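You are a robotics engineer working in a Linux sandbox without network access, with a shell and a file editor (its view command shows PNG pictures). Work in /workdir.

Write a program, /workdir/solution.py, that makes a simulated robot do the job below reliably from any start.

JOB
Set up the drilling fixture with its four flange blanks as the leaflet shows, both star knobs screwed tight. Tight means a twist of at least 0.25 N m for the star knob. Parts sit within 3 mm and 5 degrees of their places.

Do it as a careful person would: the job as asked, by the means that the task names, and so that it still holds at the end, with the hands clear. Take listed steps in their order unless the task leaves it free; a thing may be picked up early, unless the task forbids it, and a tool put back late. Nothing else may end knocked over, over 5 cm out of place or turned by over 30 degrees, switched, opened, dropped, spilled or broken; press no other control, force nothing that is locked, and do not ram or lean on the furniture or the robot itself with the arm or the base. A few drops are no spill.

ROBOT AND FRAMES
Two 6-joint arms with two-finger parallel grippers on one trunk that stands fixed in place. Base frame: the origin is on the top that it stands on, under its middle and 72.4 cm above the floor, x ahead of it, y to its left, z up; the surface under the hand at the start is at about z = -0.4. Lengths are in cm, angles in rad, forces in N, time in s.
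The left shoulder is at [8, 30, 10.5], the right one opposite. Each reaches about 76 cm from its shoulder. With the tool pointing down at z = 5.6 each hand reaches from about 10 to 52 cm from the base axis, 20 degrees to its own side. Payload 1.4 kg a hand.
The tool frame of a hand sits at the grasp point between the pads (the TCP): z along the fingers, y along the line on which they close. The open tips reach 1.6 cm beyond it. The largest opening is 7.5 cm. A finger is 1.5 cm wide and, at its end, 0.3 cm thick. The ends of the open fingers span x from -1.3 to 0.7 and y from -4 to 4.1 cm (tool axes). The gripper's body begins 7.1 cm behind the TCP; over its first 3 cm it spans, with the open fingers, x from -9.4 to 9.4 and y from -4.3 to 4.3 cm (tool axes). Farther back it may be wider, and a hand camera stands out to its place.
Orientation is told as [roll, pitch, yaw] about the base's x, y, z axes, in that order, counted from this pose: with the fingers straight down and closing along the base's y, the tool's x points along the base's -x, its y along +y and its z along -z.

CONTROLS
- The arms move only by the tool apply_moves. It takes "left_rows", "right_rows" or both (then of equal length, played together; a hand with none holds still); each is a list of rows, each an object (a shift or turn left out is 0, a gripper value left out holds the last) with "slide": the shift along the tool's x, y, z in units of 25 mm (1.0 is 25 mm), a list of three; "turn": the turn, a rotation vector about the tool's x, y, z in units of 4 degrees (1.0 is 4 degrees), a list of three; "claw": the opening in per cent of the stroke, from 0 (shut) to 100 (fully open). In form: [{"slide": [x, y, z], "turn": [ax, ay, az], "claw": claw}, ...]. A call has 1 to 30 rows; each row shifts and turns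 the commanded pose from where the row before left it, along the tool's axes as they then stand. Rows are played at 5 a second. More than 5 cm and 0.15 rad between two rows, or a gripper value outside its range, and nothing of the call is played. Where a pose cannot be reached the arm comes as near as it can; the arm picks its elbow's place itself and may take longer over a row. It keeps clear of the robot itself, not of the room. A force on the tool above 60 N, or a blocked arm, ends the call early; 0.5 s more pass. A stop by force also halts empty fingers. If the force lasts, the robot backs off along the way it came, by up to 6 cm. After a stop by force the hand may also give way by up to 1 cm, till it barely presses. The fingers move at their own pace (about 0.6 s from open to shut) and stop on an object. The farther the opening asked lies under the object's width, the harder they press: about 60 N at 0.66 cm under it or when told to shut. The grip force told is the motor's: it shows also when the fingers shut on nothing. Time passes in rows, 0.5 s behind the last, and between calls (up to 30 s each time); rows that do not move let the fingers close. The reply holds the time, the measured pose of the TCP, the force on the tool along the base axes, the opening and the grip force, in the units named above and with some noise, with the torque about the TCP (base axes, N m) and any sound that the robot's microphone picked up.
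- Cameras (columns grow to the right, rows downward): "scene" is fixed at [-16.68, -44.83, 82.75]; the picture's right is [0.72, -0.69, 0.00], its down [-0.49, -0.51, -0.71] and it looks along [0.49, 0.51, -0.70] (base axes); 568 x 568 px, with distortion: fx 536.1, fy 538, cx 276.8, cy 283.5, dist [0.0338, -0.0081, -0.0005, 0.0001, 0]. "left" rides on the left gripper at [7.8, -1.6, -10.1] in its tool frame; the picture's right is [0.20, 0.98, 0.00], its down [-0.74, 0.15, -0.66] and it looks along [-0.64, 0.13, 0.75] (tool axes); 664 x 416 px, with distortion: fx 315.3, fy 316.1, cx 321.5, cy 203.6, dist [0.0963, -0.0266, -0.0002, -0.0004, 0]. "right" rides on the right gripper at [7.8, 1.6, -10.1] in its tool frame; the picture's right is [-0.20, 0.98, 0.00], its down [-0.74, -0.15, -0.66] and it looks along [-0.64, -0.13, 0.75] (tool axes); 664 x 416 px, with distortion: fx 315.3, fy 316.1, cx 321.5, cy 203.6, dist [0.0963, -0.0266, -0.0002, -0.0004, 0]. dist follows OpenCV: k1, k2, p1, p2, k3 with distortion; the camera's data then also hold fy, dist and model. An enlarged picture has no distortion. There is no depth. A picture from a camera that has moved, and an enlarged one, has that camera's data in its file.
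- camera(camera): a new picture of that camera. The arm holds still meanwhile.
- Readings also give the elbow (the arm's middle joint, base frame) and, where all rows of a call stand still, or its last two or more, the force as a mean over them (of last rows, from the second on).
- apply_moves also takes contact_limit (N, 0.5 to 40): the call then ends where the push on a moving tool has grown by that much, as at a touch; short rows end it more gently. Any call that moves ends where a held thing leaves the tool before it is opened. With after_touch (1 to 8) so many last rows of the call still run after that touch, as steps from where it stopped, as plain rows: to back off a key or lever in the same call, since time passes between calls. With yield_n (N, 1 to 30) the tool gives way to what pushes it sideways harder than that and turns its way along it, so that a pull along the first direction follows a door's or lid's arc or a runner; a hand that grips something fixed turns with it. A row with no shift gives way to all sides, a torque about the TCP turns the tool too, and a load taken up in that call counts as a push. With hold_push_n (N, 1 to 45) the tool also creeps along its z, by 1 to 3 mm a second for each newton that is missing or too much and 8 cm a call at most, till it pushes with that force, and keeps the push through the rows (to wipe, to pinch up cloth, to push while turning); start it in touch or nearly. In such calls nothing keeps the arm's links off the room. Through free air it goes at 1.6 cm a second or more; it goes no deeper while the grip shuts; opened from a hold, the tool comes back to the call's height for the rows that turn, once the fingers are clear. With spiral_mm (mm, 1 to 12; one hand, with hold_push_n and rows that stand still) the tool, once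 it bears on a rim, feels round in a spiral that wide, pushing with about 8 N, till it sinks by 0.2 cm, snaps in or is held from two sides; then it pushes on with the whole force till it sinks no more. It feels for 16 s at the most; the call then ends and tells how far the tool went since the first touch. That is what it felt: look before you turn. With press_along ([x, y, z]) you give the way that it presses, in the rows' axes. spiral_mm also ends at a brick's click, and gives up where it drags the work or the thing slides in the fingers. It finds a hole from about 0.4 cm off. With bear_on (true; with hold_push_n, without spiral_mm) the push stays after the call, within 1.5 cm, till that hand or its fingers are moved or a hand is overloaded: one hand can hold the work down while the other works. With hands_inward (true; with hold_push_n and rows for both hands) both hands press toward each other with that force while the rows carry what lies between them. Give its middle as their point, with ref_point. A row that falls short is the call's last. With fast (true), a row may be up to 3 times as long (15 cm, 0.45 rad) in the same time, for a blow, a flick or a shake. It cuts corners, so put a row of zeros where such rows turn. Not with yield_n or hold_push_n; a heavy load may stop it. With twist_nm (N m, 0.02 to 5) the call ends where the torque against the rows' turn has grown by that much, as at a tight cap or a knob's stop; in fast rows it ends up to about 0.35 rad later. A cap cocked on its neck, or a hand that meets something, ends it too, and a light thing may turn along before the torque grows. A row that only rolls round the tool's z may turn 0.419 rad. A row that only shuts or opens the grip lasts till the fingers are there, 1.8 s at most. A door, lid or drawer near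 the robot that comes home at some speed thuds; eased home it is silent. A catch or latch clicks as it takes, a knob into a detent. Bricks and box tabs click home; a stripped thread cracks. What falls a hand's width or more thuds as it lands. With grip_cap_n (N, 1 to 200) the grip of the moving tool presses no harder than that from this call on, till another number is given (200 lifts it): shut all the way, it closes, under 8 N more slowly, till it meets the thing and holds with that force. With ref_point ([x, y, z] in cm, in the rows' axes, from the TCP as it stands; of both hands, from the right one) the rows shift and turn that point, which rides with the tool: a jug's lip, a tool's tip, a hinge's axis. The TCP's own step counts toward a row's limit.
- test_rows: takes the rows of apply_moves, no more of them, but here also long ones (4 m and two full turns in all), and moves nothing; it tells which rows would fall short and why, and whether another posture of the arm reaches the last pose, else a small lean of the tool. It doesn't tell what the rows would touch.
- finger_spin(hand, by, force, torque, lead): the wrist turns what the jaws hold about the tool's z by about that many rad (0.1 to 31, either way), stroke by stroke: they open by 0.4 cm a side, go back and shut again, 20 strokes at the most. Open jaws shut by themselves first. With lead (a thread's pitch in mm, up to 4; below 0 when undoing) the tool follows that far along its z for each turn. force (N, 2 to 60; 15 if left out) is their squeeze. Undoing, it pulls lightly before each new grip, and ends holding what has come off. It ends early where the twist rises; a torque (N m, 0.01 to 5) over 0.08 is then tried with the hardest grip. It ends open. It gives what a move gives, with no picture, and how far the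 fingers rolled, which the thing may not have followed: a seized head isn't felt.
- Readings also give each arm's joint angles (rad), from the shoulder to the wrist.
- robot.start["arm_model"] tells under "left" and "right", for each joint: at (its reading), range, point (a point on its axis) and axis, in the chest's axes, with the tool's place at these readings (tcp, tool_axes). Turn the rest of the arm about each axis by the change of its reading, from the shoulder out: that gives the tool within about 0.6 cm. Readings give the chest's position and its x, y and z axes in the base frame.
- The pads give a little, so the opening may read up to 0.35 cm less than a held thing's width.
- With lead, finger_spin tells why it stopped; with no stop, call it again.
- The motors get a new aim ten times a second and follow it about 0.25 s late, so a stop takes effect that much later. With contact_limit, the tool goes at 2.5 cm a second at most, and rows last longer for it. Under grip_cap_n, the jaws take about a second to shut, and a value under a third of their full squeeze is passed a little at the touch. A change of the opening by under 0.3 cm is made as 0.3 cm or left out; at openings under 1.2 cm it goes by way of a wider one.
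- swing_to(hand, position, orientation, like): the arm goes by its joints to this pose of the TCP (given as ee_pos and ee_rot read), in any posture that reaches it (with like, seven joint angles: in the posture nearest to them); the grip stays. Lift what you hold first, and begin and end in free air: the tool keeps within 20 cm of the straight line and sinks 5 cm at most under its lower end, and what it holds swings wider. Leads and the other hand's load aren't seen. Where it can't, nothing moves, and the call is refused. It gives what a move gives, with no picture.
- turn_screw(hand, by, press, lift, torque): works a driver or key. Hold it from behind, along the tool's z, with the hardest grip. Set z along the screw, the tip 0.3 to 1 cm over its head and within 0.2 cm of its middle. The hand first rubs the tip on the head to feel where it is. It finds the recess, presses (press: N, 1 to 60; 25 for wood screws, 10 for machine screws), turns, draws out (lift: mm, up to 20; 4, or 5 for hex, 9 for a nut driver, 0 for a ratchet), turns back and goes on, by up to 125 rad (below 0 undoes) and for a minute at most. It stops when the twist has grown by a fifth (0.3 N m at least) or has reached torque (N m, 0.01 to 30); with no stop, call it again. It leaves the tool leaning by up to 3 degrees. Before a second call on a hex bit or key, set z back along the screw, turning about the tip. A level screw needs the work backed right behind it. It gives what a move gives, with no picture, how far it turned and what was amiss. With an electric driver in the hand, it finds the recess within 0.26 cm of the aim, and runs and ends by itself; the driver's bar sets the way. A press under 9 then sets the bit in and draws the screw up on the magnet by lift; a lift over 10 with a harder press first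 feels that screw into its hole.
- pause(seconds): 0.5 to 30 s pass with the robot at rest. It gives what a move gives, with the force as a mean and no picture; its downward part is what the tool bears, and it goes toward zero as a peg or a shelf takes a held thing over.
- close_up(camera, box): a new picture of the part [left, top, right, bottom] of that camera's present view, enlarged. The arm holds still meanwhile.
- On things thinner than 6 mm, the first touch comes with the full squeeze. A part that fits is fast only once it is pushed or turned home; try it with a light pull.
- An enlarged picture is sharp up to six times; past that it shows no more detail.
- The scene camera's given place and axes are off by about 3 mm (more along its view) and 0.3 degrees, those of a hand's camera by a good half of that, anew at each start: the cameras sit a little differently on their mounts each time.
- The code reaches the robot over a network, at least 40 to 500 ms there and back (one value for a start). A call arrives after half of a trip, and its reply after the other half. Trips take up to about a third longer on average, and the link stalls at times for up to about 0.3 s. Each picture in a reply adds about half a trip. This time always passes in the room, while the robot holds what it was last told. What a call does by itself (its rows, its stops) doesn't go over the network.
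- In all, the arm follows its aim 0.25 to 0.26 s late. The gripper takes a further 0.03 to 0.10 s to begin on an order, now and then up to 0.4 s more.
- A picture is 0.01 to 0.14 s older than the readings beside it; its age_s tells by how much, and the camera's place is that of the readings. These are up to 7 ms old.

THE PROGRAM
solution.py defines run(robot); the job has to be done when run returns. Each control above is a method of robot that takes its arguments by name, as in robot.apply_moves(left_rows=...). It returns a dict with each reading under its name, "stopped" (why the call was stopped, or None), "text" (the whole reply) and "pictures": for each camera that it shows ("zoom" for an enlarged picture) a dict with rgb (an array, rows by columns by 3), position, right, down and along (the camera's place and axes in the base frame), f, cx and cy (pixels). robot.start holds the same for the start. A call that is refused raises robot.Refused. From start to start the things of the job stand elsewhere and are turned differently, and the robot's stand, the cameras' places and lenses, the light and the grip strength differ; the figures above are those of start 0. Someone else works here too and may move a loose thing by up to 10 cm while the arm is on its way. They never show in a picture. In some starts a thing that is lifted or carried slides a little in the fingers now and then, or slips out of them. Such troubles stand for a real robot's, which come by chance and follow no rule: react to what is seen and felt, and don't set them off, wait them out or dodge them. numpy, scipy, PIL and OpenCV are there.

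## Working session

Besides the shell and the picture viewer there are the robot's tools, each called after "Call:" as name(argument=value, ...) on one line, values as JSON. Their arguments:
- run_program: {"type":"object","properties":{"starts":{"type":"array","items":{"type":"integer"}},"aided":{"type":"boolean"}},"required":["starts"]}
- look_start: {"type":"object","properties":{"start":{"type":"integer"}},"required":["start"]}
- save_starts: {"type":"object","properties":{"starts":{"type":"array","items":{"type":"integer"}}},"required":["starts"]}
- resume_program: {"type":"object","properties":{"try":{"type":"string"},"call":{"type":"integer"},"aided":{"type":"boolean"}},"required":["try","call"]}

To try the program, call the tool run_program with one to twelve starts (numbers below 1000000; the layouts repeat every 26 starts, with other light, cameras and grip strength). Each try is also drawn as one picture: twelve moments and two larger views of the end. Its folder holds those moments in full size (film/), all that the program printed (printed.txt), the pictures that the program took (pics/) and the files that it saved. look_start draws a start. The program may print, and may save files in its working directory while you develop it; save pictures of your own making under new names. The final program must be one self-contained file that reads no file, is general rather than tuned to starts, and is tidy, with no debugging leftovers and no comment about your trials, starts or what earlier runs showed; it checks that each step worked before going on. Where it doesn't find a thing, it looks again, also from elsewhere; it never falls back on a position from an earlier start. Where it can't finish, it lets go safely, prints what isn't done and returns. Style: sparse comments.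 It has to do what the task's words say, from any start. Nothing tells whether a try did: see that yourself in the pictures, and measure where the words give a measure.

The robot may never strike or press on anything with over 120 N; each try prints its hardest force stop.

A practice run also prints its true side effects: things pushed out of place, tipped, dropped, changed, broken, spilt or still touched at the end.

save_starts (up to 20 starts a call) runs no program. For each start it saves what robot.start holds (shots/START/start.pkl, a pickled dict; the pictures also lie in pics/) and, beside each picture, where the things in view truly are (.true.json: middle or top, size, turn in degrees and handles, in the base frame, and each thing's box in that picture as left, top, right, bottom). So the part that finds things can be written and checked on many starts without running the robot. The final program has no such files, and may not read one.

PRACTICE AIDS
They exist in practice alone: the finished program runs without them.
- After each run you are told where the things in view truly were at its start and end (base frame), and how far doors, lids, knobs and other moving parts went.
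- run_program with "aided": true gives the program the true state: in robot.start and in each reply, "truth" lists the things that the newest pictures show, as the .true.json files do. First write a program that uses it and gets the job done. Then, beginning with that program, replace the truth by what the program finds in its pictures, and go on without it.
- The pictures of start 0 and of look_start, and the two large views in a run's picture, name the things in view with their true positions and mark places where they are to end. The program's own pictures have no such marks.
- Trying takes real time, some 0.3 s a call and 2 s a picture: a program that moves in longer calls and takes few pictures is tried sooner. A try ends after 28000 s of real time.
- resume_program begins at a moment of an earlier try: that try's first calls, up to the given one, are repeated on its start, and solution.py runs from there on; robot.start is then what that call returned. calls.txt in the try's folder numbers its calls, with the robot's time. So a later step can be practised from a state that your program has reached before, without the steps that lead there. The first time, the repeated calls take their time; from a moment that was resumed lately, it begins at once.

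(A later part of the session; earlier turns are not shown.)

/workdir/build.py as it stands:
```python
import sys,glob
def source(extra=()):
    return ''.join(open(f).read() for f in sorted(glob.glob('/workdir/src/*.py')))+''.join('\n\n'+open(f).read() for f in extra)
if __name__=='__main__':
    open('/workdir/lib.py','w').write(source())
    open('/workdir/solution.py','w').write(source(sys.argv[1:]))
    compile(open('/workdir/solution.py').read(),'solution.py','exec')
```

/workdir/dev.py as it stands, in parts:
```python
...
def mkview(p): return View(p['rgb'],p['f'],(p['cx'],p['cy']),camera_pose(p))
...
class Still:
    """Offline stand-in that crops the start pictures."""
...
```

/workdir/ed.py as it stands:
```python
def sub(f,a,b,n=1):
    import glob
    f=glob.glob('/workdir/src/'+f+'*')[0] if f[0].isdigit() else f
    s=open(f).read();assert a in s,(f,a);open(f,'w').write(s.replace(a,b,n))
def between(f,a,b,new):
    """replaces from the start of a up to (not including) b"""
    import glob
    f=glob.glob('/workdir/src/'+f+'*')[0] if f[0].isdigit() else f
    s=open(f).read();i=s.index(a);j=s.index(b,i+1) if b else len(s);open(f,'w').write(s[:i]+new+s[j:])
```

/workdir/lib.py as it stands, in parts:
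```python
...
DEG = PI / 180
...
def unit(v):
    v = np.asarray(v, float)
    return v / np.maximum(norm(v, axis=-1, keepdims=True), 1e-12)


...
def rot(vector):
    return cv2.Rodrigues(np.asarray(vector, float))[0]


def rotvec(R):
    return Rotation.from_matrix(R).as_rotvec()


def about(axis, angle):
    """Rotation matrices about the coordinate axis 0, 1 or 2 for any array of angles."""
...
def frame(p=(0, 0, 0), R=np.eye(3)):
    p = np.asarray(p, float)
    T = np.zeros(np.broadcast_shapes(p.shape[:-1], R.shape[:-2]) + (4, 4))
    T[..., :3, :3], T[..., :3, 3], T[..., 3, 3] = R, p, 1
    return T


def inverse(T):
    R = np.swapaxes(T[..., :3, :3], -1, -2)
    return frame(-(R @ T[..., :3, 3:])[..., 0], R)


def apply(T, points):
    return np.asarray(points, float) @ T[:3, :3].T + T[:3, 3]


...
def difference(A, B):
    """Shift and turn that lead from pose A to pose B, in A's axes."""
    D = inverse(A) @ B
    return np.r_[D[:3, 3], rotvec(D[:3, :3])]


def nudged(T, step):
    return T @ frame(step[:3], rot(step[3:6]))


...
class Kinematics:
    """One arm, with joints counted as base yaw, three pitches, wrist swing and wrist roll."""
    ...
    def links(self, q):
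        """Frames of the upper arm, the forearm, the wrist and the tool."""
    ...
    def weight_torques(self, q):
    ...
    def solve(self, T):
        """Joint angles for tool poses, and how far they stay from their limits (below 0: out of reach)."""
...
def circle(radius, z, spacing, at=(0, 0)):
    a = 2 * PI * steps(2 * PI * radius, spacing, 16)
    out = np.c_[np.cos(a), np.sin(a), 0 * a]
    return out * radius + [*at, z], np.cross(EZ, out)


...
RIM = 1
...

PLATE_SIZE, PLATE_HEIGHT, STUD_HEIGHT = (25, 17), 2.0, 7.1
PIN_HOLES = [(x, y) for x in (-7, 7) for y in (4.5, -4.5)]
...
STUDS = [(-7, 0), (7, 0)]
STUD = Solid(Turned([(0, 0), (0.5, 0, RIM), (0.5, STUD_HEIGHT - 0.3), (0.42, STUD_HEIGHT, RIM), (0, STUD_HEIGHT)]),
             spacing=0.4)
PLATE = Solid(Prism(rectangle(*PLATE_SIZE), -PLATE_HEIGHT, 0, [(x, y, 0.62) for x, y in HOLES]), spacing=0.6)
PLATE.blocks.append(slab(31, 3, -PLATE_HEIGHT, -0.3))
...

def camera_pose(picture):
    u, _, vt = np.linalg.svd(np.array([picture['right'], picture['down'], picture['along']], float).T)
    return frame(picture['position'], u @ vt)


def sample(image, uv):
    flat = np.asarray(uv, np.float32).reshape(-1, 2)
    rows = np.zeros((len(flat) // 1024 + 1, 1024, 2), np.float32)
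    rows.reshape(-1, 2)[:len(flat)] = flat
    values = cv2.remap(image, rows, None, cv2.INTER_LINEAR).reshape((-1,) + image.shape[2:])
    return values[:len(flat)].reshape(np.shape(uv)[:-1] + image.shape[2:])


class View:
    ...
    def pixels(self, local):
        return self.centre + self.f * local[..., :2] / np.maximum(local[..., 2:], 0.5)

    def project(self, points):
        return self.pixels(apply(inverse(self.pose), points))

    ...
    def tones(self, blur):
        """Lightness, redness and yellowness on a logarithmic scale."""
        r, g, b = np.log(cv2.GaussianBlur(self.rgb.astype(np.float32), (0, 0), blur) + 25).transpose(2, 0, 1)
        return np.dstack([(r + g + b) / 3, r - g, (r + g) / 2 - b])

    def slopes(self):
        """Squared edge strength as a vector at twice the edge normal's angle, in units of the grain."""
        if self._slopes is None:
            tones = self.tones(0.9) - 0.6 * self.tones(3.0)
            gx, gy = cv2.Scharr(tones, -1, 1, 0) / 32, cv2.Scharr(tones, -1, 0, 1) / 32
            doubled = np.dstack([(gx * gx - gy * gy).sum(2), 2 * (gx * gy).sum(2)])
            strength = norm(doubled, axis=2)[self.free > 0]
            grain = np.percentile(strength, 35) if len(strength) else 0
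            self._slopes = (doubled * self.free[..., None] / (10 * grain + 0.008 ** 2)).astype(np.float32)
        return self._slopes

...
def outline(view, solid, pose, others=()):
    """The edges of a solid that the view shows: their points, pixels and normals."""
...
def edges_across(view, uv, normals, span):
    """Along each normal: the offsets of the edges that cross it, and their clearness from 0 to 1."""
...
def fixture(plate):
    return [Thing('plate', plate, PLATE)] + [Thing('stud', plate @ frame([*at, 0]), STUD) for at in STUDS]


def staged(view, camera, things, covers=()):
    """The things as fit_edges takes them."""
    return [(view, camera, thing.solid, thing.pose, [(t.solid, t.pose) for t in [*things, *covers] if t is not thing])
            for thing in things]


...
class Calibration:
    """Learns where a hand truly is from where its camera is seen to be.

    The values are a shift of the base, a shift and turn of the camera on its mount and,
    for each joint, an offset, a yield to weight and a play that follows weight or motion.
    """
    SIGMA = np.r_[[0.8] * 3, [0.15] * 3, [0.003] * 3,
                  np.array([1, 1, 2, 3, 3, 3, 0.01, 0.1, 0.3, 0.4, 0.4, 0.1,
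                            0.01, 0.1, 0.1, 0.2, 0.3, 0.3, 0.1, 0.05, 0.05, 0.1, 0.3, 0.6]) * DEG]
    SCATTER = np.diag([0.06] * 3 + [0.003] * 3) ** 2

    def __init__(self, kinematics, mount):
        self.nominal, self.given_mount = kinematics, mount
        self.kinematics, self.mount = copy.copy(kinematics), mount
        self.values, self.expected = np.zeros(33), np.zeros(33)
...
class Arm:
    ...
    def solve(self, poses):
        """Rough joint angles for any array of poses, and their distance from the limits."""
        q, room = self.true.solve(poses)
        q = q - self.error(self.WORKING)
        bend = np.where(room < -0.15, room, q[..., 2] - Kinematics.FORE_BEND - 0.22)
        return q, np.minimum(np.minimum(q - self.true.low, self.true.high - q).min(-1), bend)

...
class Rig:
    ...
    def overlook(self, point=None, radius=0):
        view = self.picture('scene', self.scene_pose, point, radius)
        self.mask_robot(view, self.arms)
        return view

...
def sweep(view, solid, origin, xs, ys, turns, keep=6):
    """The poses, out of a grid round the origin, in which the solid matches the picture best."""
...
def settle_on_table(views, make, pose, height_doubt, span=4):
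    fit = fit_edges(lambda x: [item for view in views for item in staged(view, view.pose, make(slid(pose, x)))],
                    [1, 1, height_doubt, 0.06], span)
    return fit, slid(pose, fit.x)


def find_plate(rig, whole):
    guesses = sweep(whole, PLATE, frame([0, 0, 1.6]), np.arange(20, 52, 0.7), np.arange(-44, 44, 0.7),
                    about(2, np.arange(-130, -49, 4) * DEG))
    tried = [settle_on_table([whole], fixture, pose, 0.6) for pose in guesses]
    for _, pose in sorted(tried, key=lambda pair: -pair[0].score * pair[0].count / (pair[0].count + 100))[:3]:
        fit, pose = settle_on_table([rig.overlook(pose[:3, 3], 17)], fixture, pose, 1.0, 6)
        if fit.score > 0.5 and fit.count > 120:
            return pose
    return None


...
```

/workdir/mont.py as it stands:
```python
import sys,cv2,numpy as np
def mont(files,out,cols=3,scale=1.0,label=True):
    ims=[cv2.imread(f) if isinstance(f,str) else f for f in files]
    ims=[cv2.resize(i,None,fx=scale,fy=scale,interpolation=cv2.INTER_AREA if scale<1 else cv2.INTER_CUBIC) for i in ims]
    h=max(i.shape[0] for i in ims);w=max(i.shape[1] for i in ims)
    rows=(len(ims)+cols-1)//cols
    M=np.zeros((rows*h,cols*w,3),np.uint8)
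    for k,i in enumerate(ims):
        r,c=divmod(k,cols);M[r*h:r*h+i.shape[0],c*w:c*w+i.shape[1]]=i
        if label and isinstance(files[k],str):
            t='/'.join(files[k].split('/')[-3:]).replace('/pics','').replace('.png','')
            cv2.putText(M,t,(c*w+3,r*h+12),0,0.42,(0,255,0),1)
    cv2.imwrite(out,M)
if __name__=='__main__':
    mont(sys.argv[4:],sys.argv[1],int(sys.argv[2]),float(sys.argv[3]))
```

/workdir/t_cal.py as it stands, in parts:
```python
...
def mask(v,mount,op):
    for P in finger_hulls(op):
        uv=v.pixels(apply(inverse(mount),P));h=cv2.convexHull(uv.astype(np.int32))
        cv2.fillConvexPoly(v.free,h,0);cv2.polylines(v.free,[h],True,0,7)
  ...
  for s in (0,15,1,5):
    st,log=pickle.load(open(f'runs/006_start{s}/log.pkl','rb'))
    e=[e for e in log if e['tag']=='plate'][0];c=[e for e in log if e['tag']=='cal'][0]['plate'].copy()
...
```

Call:
run_program(starts=[13,24], aided=true)

```text
start 13: the program ran to its end; ended at 175 s after 118 calls; force stops 0; side effects: none; picture: runs/010_start13/film.png
truly, at the start (base frame, cm): locating pin middle [34.9, 34.4, 1.5], turned -1.0 degrees; flange blank middle [6.5, -11.0, 0.8], turned 153.0 degrees; locating pin middle [40.7, 31.1, 1.5], turned 65.0 degrees; flange blank middle [0.6, 12.1, 0.8], turned 35.0 degrees; locating pin middle [32.3, 23.9, 1.5], turned 166.0 degrees; flange blank middle [18.9, 16.9, 0.8], turned 132.0 degrees; locating pin middle [39.1, -9.5, 1.5], turned -24.0 degrees; flange blank middle [13.5, 8.5, 0.8], turned -8.0 degrees; tooling ball middle [71.6, 21.0, 0.8], turned -114.0 degrees; brass setting puck middle [60.8, 35.0, 2.2], turned -95.0 degrees; lift spring middle [48.4, 5.4, 1.3], turned 76.0 degrees; bridge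 clamp middle [16.4, -18.8, 0.8], turned -133.0 degrees; thick washer middle [43.1, 44.3, 0.1], turned -155.0 degrees; lift spring middle [47.8, 38.9, 1.3], turned -159.0 degrees; bridge clamp middle [23.6, -7.8, 0.7], turned -24.0 degrees; thick washer middle [41.5, 23.9, 0.1], turned 26.0 degrees
truly, at the end (base frame, cm): locating pin middle [34.9, 34.4, 1.5], turned -1.0 degrees; locating pin middle [40.7, 31.1, 1.5], turned 65.0 degrees; flange blank middle [0.6, 12.1, 0.8], turned 35.0 degrees; locating pin middle [32.3, 23.9, 1.5], turned 166.0 degrees; flange blank middle [18.9, 16.9, 0.8], turned 132.0 degrees; locating pin middle [39.1, -9.5, 1.5], turned -24.0 degrees; flange blank middle [13.5, 8.5, 0.8], turned -8.0 degrees; tooling ball middle [71.6, 21.0, 0.8], turned -114.0 degrees; brass setting puck middle [60.8, 35.0, 2.2], turned -95.0 degrees; lift spring middle [48.4, 5.4, 1.3], turned 76.0 degrees; thick washer middle [43.1, 44.3, 0.1], turned -155.0 degrees; lift spring middle [47.8, 38.9, 1.3], turned -159.0 degrees; bridge clamp middle [23.6, -7.8, 0.7], turned -24.0 degrees; thick washer middle [41.5, 23.9, 0.1], turned 26.0 degrees; star knob middle [26.5, 43.8, 0.9], turned 141.0 degrees; star knob middle [46.1, -0.7, 0.9], turned -106.0 degrees
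stopped in row 5 (left hand): the force on the tool changed by as much as was asked; the commanded pose now lies on the row's line, as far along as the tool got ['stopped', 'text', 'time', 'chest position', 'chest axes', 'truth', 'pictures'] [-1.9, 1.3, 0.7] tip 0.11
stopped in row 6 (left hand): the force on the tool changed by as much as was asked; the commanded pose now lies on the row's line, as far along as the tool got ['stopped', 'text', 'time', 'chest position', 'chest axes', 'truth', 'pictures'] [-0.1, 0.0, 3.7] tip 0.1
real 152

start 24: the program ran to its end; ended at 8 s after 8 calls; force stops 0; side effects: none; picture: runs/010_start24/film.png
truly, at the start (base frame, cm): flange blank middle [16.2, 25.7, 0.3], turned -133.0 degrees; locating pin middle [47.7, 12.4, 1.0], turned 23.0 degrees; flange blank middle [19.8, 16.4, 0.3], turned -137.0 degrees; locating pin middle [46.2, 24.2, 1.0], turned 27.0 degrees; flange blank middle [7.9, 8.1, 0.3], turned -19.0 degrees; locating pin middle [49.4, 2.6, 1.0], turned -147.0 degrees; flange blank middle [0.8, -10.8, 0.3], turned -154.0 degrees; tooling ball middle [61.9, 35.6, 1.8], turned 177.0 degrees; brass setting puck middle [35.0, 25.8, 1.1], turned 105.0 degrees; lift spring middle [43.9, 43.3, 0.7], turned 143.0 degrees; bridge clamp middle [30.7, -9.0, 0.1], turned -159.0 degrees; thick washer middle [64.3, 42.8, -0.4], turned -131.0 degrees; lift spring middle [25.1, 21.4, 0.7], turned -134.0 degrees; bridge clamp middle [-8.6, 17.9, 0.1], turned -123.0 degrees; thick washer middle [60.2, 46.5, -0.4], turned -168.0 degrees; star knob middle [29.9, 38.8, 0.4], turned 179.0 degrees
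truly, at the end (base frame, cm): locating pin middle [42.2, 1.5, 1.0], turned -89.0 degrees; flange blank middle [16.2, 25.7, 0.3], turned -133.0 degrees; locating pin middle [47.7, 12.4, 1.0], turned 23.0 degrees; flange blank middle [19.8, 16.4, 0.3], turned -137.0 degrees; locating pin middle [46.2, 24.2, 1.0], turned 27.0 degrees; flange blank middle [7.9, 8.1, 0.3], turned -19.0 degrees; locating pin middle [49.4, 2.6, 1.0], turned -147.0 degrees; flange blank middle [0.8, -10.8, 0.3], turned -154.0 degrees; tooling ball middle [61.9, 35.6, 1.8], turned 177.0 degrees; brass setting puck middle [35.0, 25.8, 1.1], turned 105.0 degrees; lift spring middle [43.9, 43.3, 0.7], turned 143.0 degrees; bridge clamp middle [30.7, -9.0, 0.1], turned -159.0 degrees; thick washer middle [64.3, 42.8, -0.4], turned -131.0 degrees; lift spring middle [25.1, 21.4, 0.7], turned -134.0 degrees; bridge clamp middle [-8.6, 17.9, 0.1], turned -123.0 degrees; thick washer middle [60.2, 46.5, -0.4], turned -168.0 degrees
Traceback (most recent call last):
  File "solution.py", line 1056, in run
    try: go(robot,log)
         ~~^^^^^^^^^^^
  File "solution.py", line 1062, in go
    w=rig.overlook();room.plate=find_plate(rig,w);room.level=room.plate[2,3]-2
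                                                             ~~~~~~~~~~^^^^^
TypeError: 'NoneType' object is not subscriptable

real 10
```

```bash
cd /workdir && ls runs/010_start24/pics runs/010_start13/film; cat runs/010_start24/calls.txt | cut -c1-200; python mont.py /tmp/a.png 4 0.7 runs/010_start24/pics/*zoom*.png; cat > t_b.py <<'E'
from dev import *
log=pickle.load(open('runs/010_start13/log.pkl','rb'))
np.set_printoptions(precision=2)
for e in log[:2]: print(e['h'],e['v'][:6],'\n',e['v'][9:].reshape(4,6)/DEG,'\nres',np.std(e['res'],0)*[1,1,1,57,57,57])
S=[e for e in log if e['tag']=='stair'];m=lambda v:' '.join('%4.0f'%(1000*x) for x in v)
for e in S: print(m(e['c']-S[0]['c']),'|',m(e['q']-S[0]['c']),'|',m(e['qt']-S[0]['qt']),'|',e['x'][:3],'%.2f'%e['score'],e['n'])
print(e['sp']*[1,1,1,57,57,57])
for mode in('dither','ramp','lead'):
    d=np.array([e['q']-e['g'] for e in log if e['tag']==mode]);print(mode,d.mean(0)*1000,d.std(0)*1000)
for e in log[-6:]: print(e['tag'],m(e['c']-e['q']))
E
python t_b.py
```

```text
runs/010_start13/film:
00_0s.png
01_13s.png
02_28s.png
03_50s.png
04_65s.png
05_76s.png
06_87s.png
07_105s.png
08_123s.png
09_147s.png
10_166s.png
11_175s.png

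runs/010_start24/pics:
000_left.json
000_left.png
000_right.json
000_right.png
000_scene.json
000_scene.png
006_zoom.json
006_zoom.png
007_zoom.json
007_zoom.png
008_zoom.json
008_zoom.png
009_zoom.json
009_zoom.png
1 0.9 s swing_to
2 3.7 s apply_moves
3 4.6 s swing_to
4 6.8 s apply_moves
5 6.9 s close_up
6 7.9 s close_up
7 8.2 s close_up
8 8.4 s close_up
right [ 1.39  0.9   0.75  0.11 -0.04  0.12] 
 [[ 0.09 -0.14  0.91  4.09 -1.56  2.71]
 [ 0.    0.02 -0.12  0.17  0.07 -0.  ]
 [ 0.   -0.    0.    0.02  0.02 -0.16]
 [-0.   -0.02 -0.    0.01 -0.    0.08]] 
res [0.09 0.18 0.07 0.19 0.19 0.12]
left [-1.4   0.33  1.23 -0.05 -0.16 -0.04] 
 [[-0.29  0.61 -0.71 -2.51  2.26  0.6 ]
 [ 0.    0.02  0.   -0.16 -0.65 -0.  ]
 [ 0.   -0.   -0.    0.06  0.   -0.12]
 [-0.11 -0.02 -0.01  0.02 -0.04  0.24]] 
res [0.17 0.12 0.04 0.14 0.4  0.22]
   0    0    0    0    0    0 |   -0   -1    0   -9    0   -0 |    0    0    0    0    0    0 | [ 0.21 -0.06 -0.04] 0.67 270
   3   -5    5    5    5    5 |    3   -1    0   -9    1   -0 |   -0    0   -0   -0    0    0 | [ 0.16 -0.07 -0.03] 0.68 270
   6  -10   10   10   10   10 |    5   -1   -0   -3    2   -1 |    1    0   -0    6   -1   -1 | [ 0.15 -0.08 -0.04] 0.68 269
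   9  -15   15   15   15   15 |    6   -1    3   -1    3    1 |    0    0    3    7    0    1 | [ 0.13 -0.08 -0.03] 0.67 267
  12  -20   20   20   20   20 |    5   -1    5    4    8    8 |   -0   -0    4   12    7    9 | [ 0.12 -0.07 -0.03] 0.70 261
  15  -25   25   25   25   25 |   11   -1   12    7    9   12 |    5    0   11   16    8   11 | [ 0.15 -0.06 -0.01] 0.72 244
  18  -30   30   30   30   30 |   12   -7   17   12   18   16 |    4   -6   18   19   17   19 | [ 0.09 -0.09 -0.01] 0.74 238
  21  -35   35   35   35   35 |   16  -17   21   21   21   21 |   10  -16   21   28   19   23 | [ 0.13 -0.06 -0.01] 0.73 238
  18  -30   30   30   30   30 |   16  -17   24   21   20   24 |    9  -17   24   27   20   25 | [ 0.13 -0.07  0.01] 0.74 239
  12  -20   20   20   20   20 |   12  -17   23   20   18   23 |   10  -17   24   27   19   25 | [ 0.21 -0.07 -0.01] 0.75 239
   6  -10   10   10   10   10 |   11  -17   22   21   16   20 |   10  -16   24   28   19   22 | [ 0.2  -0.08 -0.  ] 0.73 237
   3   -5    5    5    5    5 |    9  -17   23   19   16   18 |   10  -17   24   26   19   21 | [ 0.19 -0.08 -0.  ] 0.74 238
   0    0    0    0    0    0 |   10  -15   22   11   13   13 |    9  -17   24   18   18   15 | [ 0.16 -0.09 -0.03] 0.75 237
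  -3    5   -5   -5   -5   -5 |    9  -12   19   10    7    6 |    8  -13   21   16   13   10 | [ 0.11 -0.11 -0.01] 0.75 237
  -6   10  -10  -10  -10  -10 |    3   -8   15    4    5    4 |    4   -9   16   10    9    6 | [ 0.12 -0.09 -0.02] 0.73 249
  -9   15  -15  -15  -15  -15 |    1    2    9   -7   -0   -2 |    2    2   10    1    3   -1 | [ 0.15 -0.07 -0.03] 0.70 256
  -6   10  -10  -10  -10  -10 |    1    1    9  -10   -0   -5 |    1    2   10   -1    4   -3 | [ 0.12 -0.08 -0.04] 0.70 256
   0    0    0    0    0    0 |    3    2    9  -10    2   -5 |    1    2   10   -1    4   -3 | [ 0.08 -0.09 -0.06] 0.70 256
   6  -10   10   10   10   10 |    7    0   10   -9    4   -3 |    2    2   10   -0    3   -4 | [ 0.06 -0.07 -0.04] 0.70 257
   9  -15   15   15   15   15 |    7    0   10   -5    5   -3 |    2    2   10    4    3   -4 | [ 0.06 -0.07 -0.03] 0.70 256
  12  -20   20   20   20   20 |    7   -0   10    3    6    4 |    2    2   10   12    4    3 | [ 0.1  -0.08 -0.01] 0.70 253
  15  -25   25   25   25   25 |    9   -2   12    9    7    9 |    2   -1   12   16    7    9 | [ 0.11 -0.09 -0.01] 0.74 244
[0.04 0.05 0.02 0.14 0.11 0.06]
dither [ 1.52  0.21  6.15 -1.45 -0.77 -1.83] [2.47 2.52 5.12 2.82 1.05 3.12]
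ramp [ 1.8   2.33  5.71 -4.35 -1.65 -1.86] [1.57 2.33 1.58 2.32 2.07 3.  ]
lead [-0.01  2.15  0.42 -0.18 -1.71  0.48] [2.21 5.34 3.3  2.38 2.13 2.13]
before    1   28  -14  -14   -2   -4
stop    0    0    0    0    0    0
after    1    9   31  -57   -1   -2
before    1   19   17  -22   -1   -1
stop    0    0    0    0    0    0
after    0    6   28  -49   -1    2
```

View /tmp/a.png

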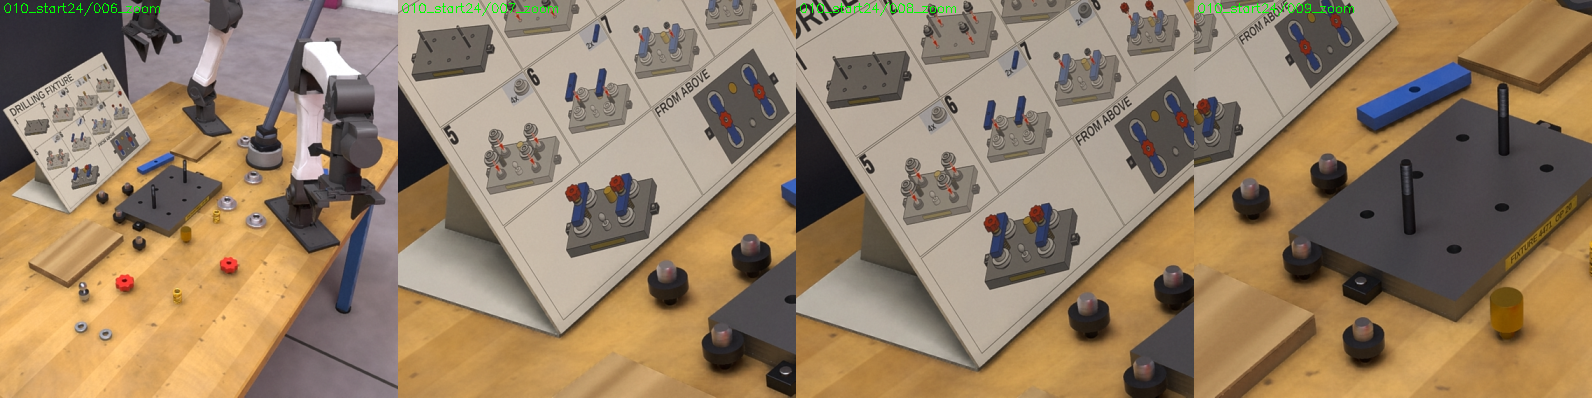

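```bash
cd /workdir && cat > t_cal3.py <<'E'
from dev import *
from scipy.optimize import least_squares
res=pickle.load(open('cal.pkl','rb'))
np.set_printoptions(precision=2)
SZ=dict(mount=6,base=3,yaw=1,tilt=2,off=6,tq=6,dir=6,wrot=3,trot=3,yshift=3,sg=6,wshift=3,lin=6)
SG=dict(mount=[.2]*3+[.004]*3,base=1.5,yaw=.01,tilt=.03,off=.06,tq=.02,dir=.01,wrot=.06,trot=.06,yshift=1.5,sg=.01,wshift=1.5,lin=.03)
def run(s,h,terms,verbose=()):
    R=res[s];k=Kinematics(R['st']['arm_model'][h],R['st']['chest position']);O=[o for o in R['out'] if o['h']==h]
    M=[inverse(o['E'])@o['C0'] for o in O];mount=nudged(M[0],np.mean([difference(M[0],m) for m in M],0))
    Q=np.array([k.solve(o['C0']@inverse(mount))[0] for o in O])
    tq=np.array([k.weight_torques(q) for q in Q]);dr=np.sign(np.diff(np.vstack([[np.sign(k.base[1])*1.2,0.2,1.2,1.3,0,0],Q]),axis=0))
    terms=['mount','base','dir']+terms;ix=np.cumsum([0]+[SZ[t] for t in terms]);sg=np.concatenate([np.ones(SZ[t])*SG[t] for t in terms])
    def P(x): return {**{t:np.zeros(n) for t,n in SZ.items()},**{t:x[a:b] for t,a,b in zip(terms,ix,ix[1:])}}
    Cs=inverse(np.array([o['C'] for o in O]))
    def f(x):
        p=P(x);ls=k.links(Q+p['off']+p['tq']*tq+p['dir']*dr+p['sg']*np.tanh(tq/.05)+p['lin']*(Q-Q.mean(0)));T=ls[3]
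        T=frame(T[:,:3,3]+p['base']+about(2,Q[:,0])@p['yshift']+ls[2][:,:3,:3]@p['wshift'],rot(p['wrot'])@T[:,:3,:3]@rot(p['trot']))
        C=frame(k.base,rot([*p['tilt'],0]))@frame(-k.base)@T@nudged(mount,p['mount']);D=Cs@C
        d=np.c_[D[:,:3,3],rotvec(D[:,:3,:3])]
        return np.r_[(L@d[...,None]).ravel(),x/sg]
    L=np.array([np.linalg.inv(np.linalg.cholesky(o['cov']+np.diag([.03**2]*3+[.001**2]*3))) for o in O])
    r=least_squares(f,np.zeros(ix[-1]),max_nfev=6,loss='soft_l1',f_scale=1.5);p=P(r.x)
    if verbose: print(s,h[0],*[f"{t} {p[t]/(1 if 'shift' in t or t=='base' else DEG)}" for t in verbose])
    return 2*r.cost/len(O)/6
for terms in(['off'],['off','tq'],['off','tq','sg'],['wrot'],['off','tq','wrot'],['off','tq','trot'],['off','tq','yshift'],['off','tq','wshift'],['off','tq','tilt'],['off','tq','lin']):
    print(np.array([run(s,h,terms) for s in res for h in('left','right')]),terms)
for s in res:
    for h in('left','right'): run(s,h,['off','tq','wrot','trot'],['base','off','wrot','trot'])
for s in res:
    for h in('left','right'): run(s,h,['off'],['base','off'])
E
python t_cal3.py
```

```text
[13.62  9.82  8.16 15.9  11.99  6.08 14.05  8.64] ['off']
[12.79 17.07 13.81 18.29 19.25 15.88 38.46  6.89] ['off', 'tq']
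[11.72 16.17 14.03 19.3  19.17 15.78 39.06  6.97] ['off', 'tq', 'sg']
[17.98 15.79 15.11 19.72 17.58  8.67 36.57 13.07] ['wrot']
[13.78 14.81 13.05 24.99 19.18  9.32 38.35  7.55] ['off', 'tq', 'wrot']
[13.06 16.01 13.   18.66 19.2   8.72 38.41  7.71] ['off', 'tq', 'trot']
[12.78 17.06 13.81 18.29 19.25 15.89 38.46  6.89] ['off', 'tq', 'yshift']
[12.78 17.06 13.81 18.29 19.25 15.89 38.46  6.89] ['off', 'tq', 'wshift']
[13.08 16.84 13.86 25.31 15.54 17.62 38.68  6.92] ['off', 'tq', 'tilt']
[13.75 17.26 13.45 15.75 19.25 15.95 38.46  7.76] ['off', 'tq', 'lin']
0 l base [-0. -0. -0.] off [-0.4  -0.29  0.02 -0.11 -0.51  0.5 ] wrot [-0.26  0.09  0.38] trot [ 0.13 -0.18 -0.47]
0 r base [-0. -0.  0.] off [-0.34 -0.13  0.08  0.33  0.07 -0.63] wrot [-0.03  0.26 -0.56] trot [ 0.02 -0.03  0.62]
15 l base [-0. -0. -0.] off [-0.45  0.07 -0.05 -0.18 -0.28  0.27] wrot [-0.17  0.13  0.17] trot [ 0.01  0.02 -0.26]
15 r base [-0. -0. -0.] off [-1.14 -0.35  0.   -0.12 -0.26 -0.82] wrot [ 0.2  -0.15 -0.73] trot [-0.48 -0.1   0.8 ]
1 l base [-0. -0.  0.] off [-0.08 -0.02 -0.03 -0.04 -0.04 -0.02] wrot [-0.02 -0.01 -0.02] trot [-0.01  0.    0.02]
1 r base [ 0. -0.  0.] off [ 0.17 -0.14  0.05  0.33 -1.05  1.17] wrot [-0.84 -0.29  0.85] trot [ 0.14 -0.08 -1.08]
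5 l base [ 0.  0. -0.] off [ 0.1   0.03  0.11  0.12  0.08 -0.05] wrot [ 0.06 -0.01 -0.03] trot [-0.    0.03  0.05]
5 r base [-0.  0.  0.] off [ 0.77 -0.13 -0.    0.09  0.73  0.12] wrot [0.17 0.08 0.1 ] trot [ 0.03 -0.14 -0.11]
0 l base [-0. -0. -0.] off [-0.59 -0.81  0.53 -0.55 -0.27  1.05]
0 r base [-0. -0.  0.] off [-0.59 -0.34  1.11  1.81  0.   -1.6 ]
15 l base [-0. -0. -0.] off [-0.87  0.92 -0.13 -1.27  0.12  1.11]
15 r base [-0. -0.  0.] off [-1.32 -1.33 -0.16  0.23  0.04 -1.52]
1 l base [-0. -0. -0.] off [-1.39 -0.42 -0.54 -1.05  0.97 -0.37]
1 r base [-0. -0.  0.] off [ 0.3  -0.23  0.38  0.92 -1.54  1.85]
5 l base [ 0.  0. -0.] off [ 0.99  0.71  1.72  1.74  0.81 -0.54]
5 r base [-0.  0. -0.] off [ 1.07 -0.13  0.2   0.17  1.17  0.34]
```

```bash
cd /workdir && sed -i "s/,max_nfev=6,loss='soft_l1',f_scale=1.5/,method='lm'/" t_cal3.py && python t_cal3.py
```

```text
[2.73 2.48 5.32 2.78 1.7  1.62 4.71 2.91] ['off']
[2.07 2.09 4.67 2.71 1.3  1.43 4.35 2.8 ] ['off', 'tq']
[1.62 2.03 4.63 2.55 1.26 1.37 4.09 2.66] ['off', 'tq', 'sg']
[13.81  8.87  7.32 22.24 18.16  7.88 27.51  8.13] ['wrot']
[1.72 1.71 4.45 2.13 1.05 0.99 4.   2.27] ['off', 'tq', 'wrot']
[2.06 2.08 4.65 2.71 1.29 1.42 4.34 2.79] ['off', 'tq', 'trot']
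[1.95 2.06 4.65 2.55 1.26 1.39 4.27 2.7 ] ['off', 'tq', 'yshift']
[1.99 2.   4.63 2.58 1.25 1.38 4.29 2.69] ['off', 'tq', 'wshift']
[1.64 1.64 3.77 2.16 0.98 1.13 4.05 2.35] ['off', 'tq', 'tilt']
[2.06 2.03 4.34 2.46 1.27 1.41 3.83 2.74] ['off', 'tq', 'lin']
0 l base [-1.49  0.09  0.18] off [ 0.19 -0.44  0.1  -1.98 -0.81  0.85] wrot [ 0.04 -0.62 -0.06] trot [ 0.1   0.01 -1.01]
0 r base [-0.12 -0.35 -0.08] off [ 0.08  0.11 -0.37  1.4   0.32 -3.16] wrot [-0.51 -0.37  0.03] trot [ 0.03 -0.07  0.44]
15 l base [-0.48 -0.26  0.2 ] off [-0.65  0.18 -1.18 -1.33  0.3   1.04] wrot [-0.16 -0.27  0.53] trot [-0.35  0.25  0.03]
15 r base [-1.52 -0.67  0.04] off [-0.52  0.39  0.37 -1.87  0.31 -3.14] wrot [-0.27 -0.75  0.18] trot [-0.04  0.12  0.98]
1 l base [-1.38 -0.55 -0.08] off [-0.48 -0.21 -0.51 -2.3   1.28 -0.34] wrot [-0.04 -0.54  0.04] trot [-0.15  0.11  0.61]
1 r base [ 0.05 -0.01 -0.14] off [ 0.56  0.18 -0.55  1.41 -1.24  2.33] wrot [-0.23 -0.54  0.03] trot [-0.27  0.02 -0.11]
5 l base [ 1.37  0.28 -0.67] off [-0.17  0.34 -3.1   5.26  0.31 -0.61] wrot [-0.12 -0.92 -0.46] trot [-0.14 -0.05 -0.8 ]
5 r base [-0.61  0.41 -0.64] off [-0.73  0.03 -1.1   0.69  1.66  1.79] wrot [-0.59 -0.25  0.12] trot [-0.01  0.16  0.23]
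0 l base [-1.6   0.06 -0.21] off [ 0.33 -0.12  0.15 -1.83 -0.62  1.55]
0 r base [-0.2  -0.28 -0.2 ] off [ 0.02  0.39 -0.06  1.66 -0.15 -3.32]
15 l base [-0.87 -0.3   0.45] off [-0.19  0.62  1.45 -2.57  0.37  1.03]
15 r base [-1.47 -0.65 -0.19] off [-0.56  0.03 -0.22 -2.09  0.19 -3.77]
1 l base [-1.56 -0.52 -0.17] off [-0.34  0.44 -0.06 -2.7   1.5  -1.13]
1 r base [ 0.02  0.11 -0.42] off [ 0.35  0.25 -0.38  1.43 -1.46  2.81]
5 l base [ 1.3   0.33 -0.64] off [-0.3   0.31  0.13  4.1   0.84 -0.32]
5 r base [-0.69  0.5  -0.84] off [-0.83  0.39 -1.42  1.14  1.22  1.9 ]
```

```bash
cd /workdir && cat > t_dim.py <<'E'
from dev import *
from t_cal import mask
res=pickle.load(open('cal.pkl','rb'))
ims=[]
for s in (0,15,1,5):
    st,log=pickle.load(open(f'runs/006_start{s}/log.pkl','rb'));T=res[s]['T'];D=[]
    for e,o in list(zip([e for e in log if e['tag']=='cal'],res[s]['out']))[::2]:
        v=mkview(e['pic']);mask(v,inverse(o['E'])@o['C0'],7.5);v.pose=inverse(T)@o['C']
        F=[(apply(p,a),n) for _,_,so,p,ot in staged(v,v.pose,fixture(np.eye(4))) for a,_,n in [outline(v,so,p,ot)]]
        D.append([v,np.vstack([f[0] for f in F]),np.vstack([f[1] for f in F]),np.zeros(6)])
    def model(P,p):
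        Q=P.copy();ex=abs(P[:,0])>12.49;ey=abs(P[:,1])>8.49;top=P[:,2]>-1;edge=ex|ey
        Q[ex&top,0]+=p[0]*np.sign(P[ex&top,0]);Q[ey&top,1]+=p[1]*np.sign(P[ey&top,1]);Q[edge&top,2]+=p[2];Q[~top,2]+=p[3];Q[P[:,2]>7,2]+=p[4]
        h=~edge&(abs(P[:,1])>3);c=np.c_[np.round(P[:,0]/7)*7,np.round(P[:,1]/4.5)*4.5]
        Q[h,:2]+=p[5]*unit(P[h,:2]-c[h]);sd=~edge&~h;Q[sd&(P[:,2]<7),:2]+=p[6]*unit(P[:,:2]-c)[sd&(P[:,2]<7)];Q[P[:,2]>7,:2]+=p[7]*unit(P[:,:2]-c)[P[:,2]>7]
        Q[h,1]+=p[8]*np.sign(P[h,1]);return Q
    p=np.zeros(10)
    for width in(1.5,1,1,1):
        H=np.eye(10)*4;g=np.zeros(10);sc=[]
        for d in D:
            v,P,n,x=d[:4];f=lambda x,p:v.centre+(1+p[9]/10)*(v.pixels(apply(inverse(nudged(v.pose,x)),model(P,p)))-v.centre);uv=f(x,p)
            J=np.array([((f(x+1e-4*e[:6],p+1e-4*e[6:])-uv)*n).sum(1)/1e-4 for e in np.eye(16)]).T
            off,cl=edges_across(v,uv,n,2.5*width+1);w=cl*np.exp(-.5*(off/width)**2);b=w.argmax(1);i=np.arange(len(b));w,off=w[i,b],off[i,b];sc.append(w.mean())
            W=J.T*w/(1.5*width)**2;I=W@J;r=W@off;I[:6,:6]+=np.eye(6)
            K=np.linalg.inv(I[:6,:6]);H+=I[6:,6:]-I[6:,:6]@K@I[:6,6:];g+=r[6:]-I[6:,:6]@K@r[:6];d[4:]=[K@r[:6],K@I[:6,6:]]
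        dp=np.linalg.solve(H,g);p=p+dp
        for d in D: d[3]=d[3]+d[4]-d[5]@dp
    print(s,p,np.mean(sc),np.mean([d[3] for d in D],0))
E
python t_dim.py; ls runs/010_start13/pics | tail -4; python mont.py /tmp/a.png 2 1.3 $(ls runs/010_start13/pics/*zoom.png | tail -1) runs/010_start13/film/06*
```

```text
0 [ 0.06   0.048 -0.029 -0.118 -0.159 -0.079 -0.064 -0.01   0.005  0.028] 0.8681999874267388 [-0.003 -0.032 -0.182 -0.001  0.    -0.   ]
15 [ 0.022  0.028 -0.036 -0.126 -0.176 -0.037 -0.032 -0.001  0.005  0.006] 0.8979607198732823 [-0.022 -0.067 -0.053 -0.002  0.001  0.   ]
1 [ 0.033  0.036 -0.04  -0.21  -0.166 -0.051 -0.044 -0.006  0.011 -0.006] 0.8997576813369352 [-0.024 -0.074 -0.059 -0.002  0.001  0.   ]
5 [ 0.035  0.038 -0.021 -0.179 -0.131 -0.041 -0.045 -0.019  0.008  0.004] 0.9197718687378422 [-0.003 -0.046 -0.09  -0.002  0.     0.   ]
087_zoom.json
087_zoom.png
090_zoom.json
090_zoom.png
```

View /tmp/a.png

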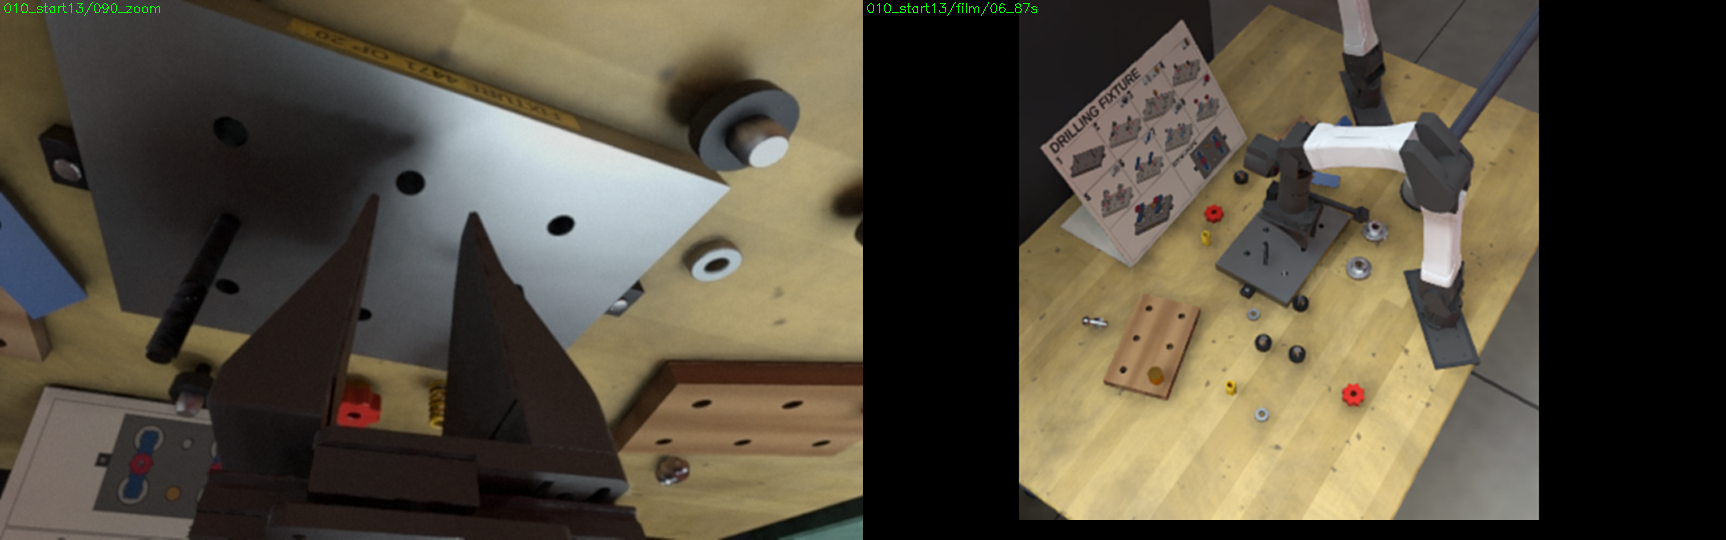

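```bash
cd /workdir && python - <<'E'
from ed import *
sub('35','(25, 17), 2.0, 7.1','(25, 17), 2.2, 7.0')
sub('40','''            tones = self.tones(0.9) - 0.6 * self.tones(3.0)
            gx, gy = cv2.Scharr(tones, -1, 1, 0) / 32, cv2.Scharr(tones, -1, 0, 1) / 32
''','''            tones = cv2.transform(self.rgb.astype(np.float32), OPPONENT)
            light = 32 * (cv2.blur(cv2.blur(tones[..., 0], (21, 21)), (21, 21))[..., None] + 25)
            tones = cv2.GaussianBlur(tones, (0, 0), 0.9) - 0.6 * cv2.GaussianBlur(tones, (0, 0), 3)
            gx, gy = cv2.Scharr(tones, -1, 1, 0) / light, cv2.Scharr(tones, -1, 0, 1) / light
''')
sub('40','''        r, g, b = np.log(cv2.GaussianBlur(self.rgb.astype(np.float32), (0, 0), blur) + 25).transpose(2, 0, 1)
        return np.dstack([(r + g + b) / 3, r - g, (r + g) / 2 - b])
''','''        return cv2.transform(np.log(cv2.GaussianBlur(self.rgb.astype(np.float32), (0, 0), blur) + 12), OPPONENT)
''')
sub('40','''def camera_pose''','''OPPONENT = np.array([[1 / 3, 1 / 3, 1 / 3], [1, -1, 0], [0.5, 0.5, -1]])


def camera_pose''')
sub('65','np.arange(-130, -49, 4)','np.arange(-160, -19, 4)')
sub('65','keep=6','keep=10')
sub('65','frame([0, 0, 1.6])','frame([0, 0, rig.room.level + PLATE_HEIGHT])')
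sub('55','[0.8] * 3','[1.2, 0.8, 0.7]')
E
python build.py exp/e4.py; sed -i 's/P\[:,2\]>7/P[:,2]>6.99/g; s/P\[:,2\]<7/P[:,2]<6.99/g' t_dim.py; python t_dim.py; cat >> dev.py <<'E'
def loadview(f):
    p=json.load(open(f[:-3]+'json'));p['rgb']=cv2.imread(f)[...,::-1].copy();return mkview(p)
E
cat > t_b.py <<'E'
from dev import *
v=loadview('runs/010_start24/pics/006_zoom.png')
for g in sweep(v, PLATE, frame([0, 0, 1.8]), np.arange(20, 52, 0.7), np.arange(-44, 44, 0.7),about(2, np.arange(-160, -19, 4) * DEG)):
    f,p=settle_on_table([v], fixture, g, 0.6);print(p[:3,3],rotvec(p[:3,:3])[2]/DEG,f.score,f.count)
E
python t_b.py
```

```text
0 [ 0.035  0.029 -0.023  0.099 -0.052 -0.039 -0.032  0.003  0.005  0.017] 0.8863925893870283 [-0.002 -0.05  -0.154 -0.002  0.     0.   ]
15 [ 0.012  0.021 -0.026  0.127 -0.075 -0.015 -0.013  0.016  0.005  0.003] 0.9002385971572837 [-0.014 -0.071 -0.049 -0.002  0.001  0.   ]
1 [ 0.024  0.031 -0.025 -0.01  -0.063 -0.026 -0.023  0.011  0.008  0.   ] 0.9100822753245811 [-0.02  -0.07  -0.058 -0.002  0.001  0.   ]
5 [ 0.024  0.029 -0.014  0.023 -0.026 -0.018 -0.022 -0.007  0.009 -0.011] 0.9236857923139452 [-0.002 -0.047 -0.056 -0.002  0.    -0.   ]
[31.693  9.706  1.286] -145.8090978646035 0.8645090061350662 422
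[31.694  9.707  1.286] -145.7990239394365 0.8646110511359425 422
[31.68   9.671  1.26 ] -145.7844492814012 0.8646020005920086 422
[31.693  9.707  1.287] -145.76778547592215 0.8642281289290412 422
[37.464  9.188  1.724] -55.53620551285178 0.29940957485374603 424
[31.69   9.697  1.278] -145.82184690539142 0.8665241840956113 422
[ 51.845 -13.726   2.29 ] -85.52410295599873 0.3055047027533876 426
[37.474  9.191  1.719] -55.45103433675105 0.2981233024260923 424
[37.49   8.984  1.546] -54.893095734042326 0.29202976032621447 425
[51.172 -9.08   1.988] -84.59851267542969 0.29453712467997234 428
```

```bash
cd /workdir && python - <<'E'
from ed import *
sub('35','(25, 17), 2.2, 7.0','(25.04, 17.04), 2.2, 6.97')
sub('35','(x, y, 0.62)','(x, y, 0.605)')
sub('35','(0.5, 0, RIM), (0.5, STUD_HEIGHT - 0.3)','(0.49, 0, RIM), (0.49, STUD_HEIGHT - 0.3)')
sub('65','np.arange(-160, -19, 4)','np.arange(-180, 0, 4)')
E
python build.py exp/e4.py
cat > t_b.py <<'E'
from dev import *
ims=[]
for s in (0,2,4,6,8,11,13,14,15,16,17,19,21,22,23,24,25,5):
    rig=Rig(Still(s));w=rig.overlook()
    if s in(13,24): w=loadview(f'runs/010_start{s}/pics/006_zoom.png')
    G=sweep(w, PLATE, frame([0, 0, 1.8]), np.arange(20, 52, 0.7), np.arange(-44, 44, 0.7),about(2, np.arange(-160, -19, 4) * DEG))
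    f,P=max([settle_on_table([w],fixture,g,.6) for g in G],key=lambda p:p[0].score)
    g=np.stack(np.meshgrid(np.arange(-48,48,1/6),np.arange(20,-20,-1/6),[-.7]),-1)[:,:,0]
    im=sample(w.rgb,w.project(apply(P,g)))[...,::-1].copy();im=(255*(im/255)**.7).astype(np.uint8)
    for x in range(48,576,60): 
        for y in range(0,240,60): cv2.circle(im,(x,y),1,(0,255,0),-1)
    cv2.putText(im,f'{s} {rotvec(P[:3,:3])[2]/DEG:.0f}',(2,12),0,.5,(0,255,0));ims.append(im)
mont(ims,'/tmp/a.png',3,1)
E
python t_b.py
```

```text
(no output)
```

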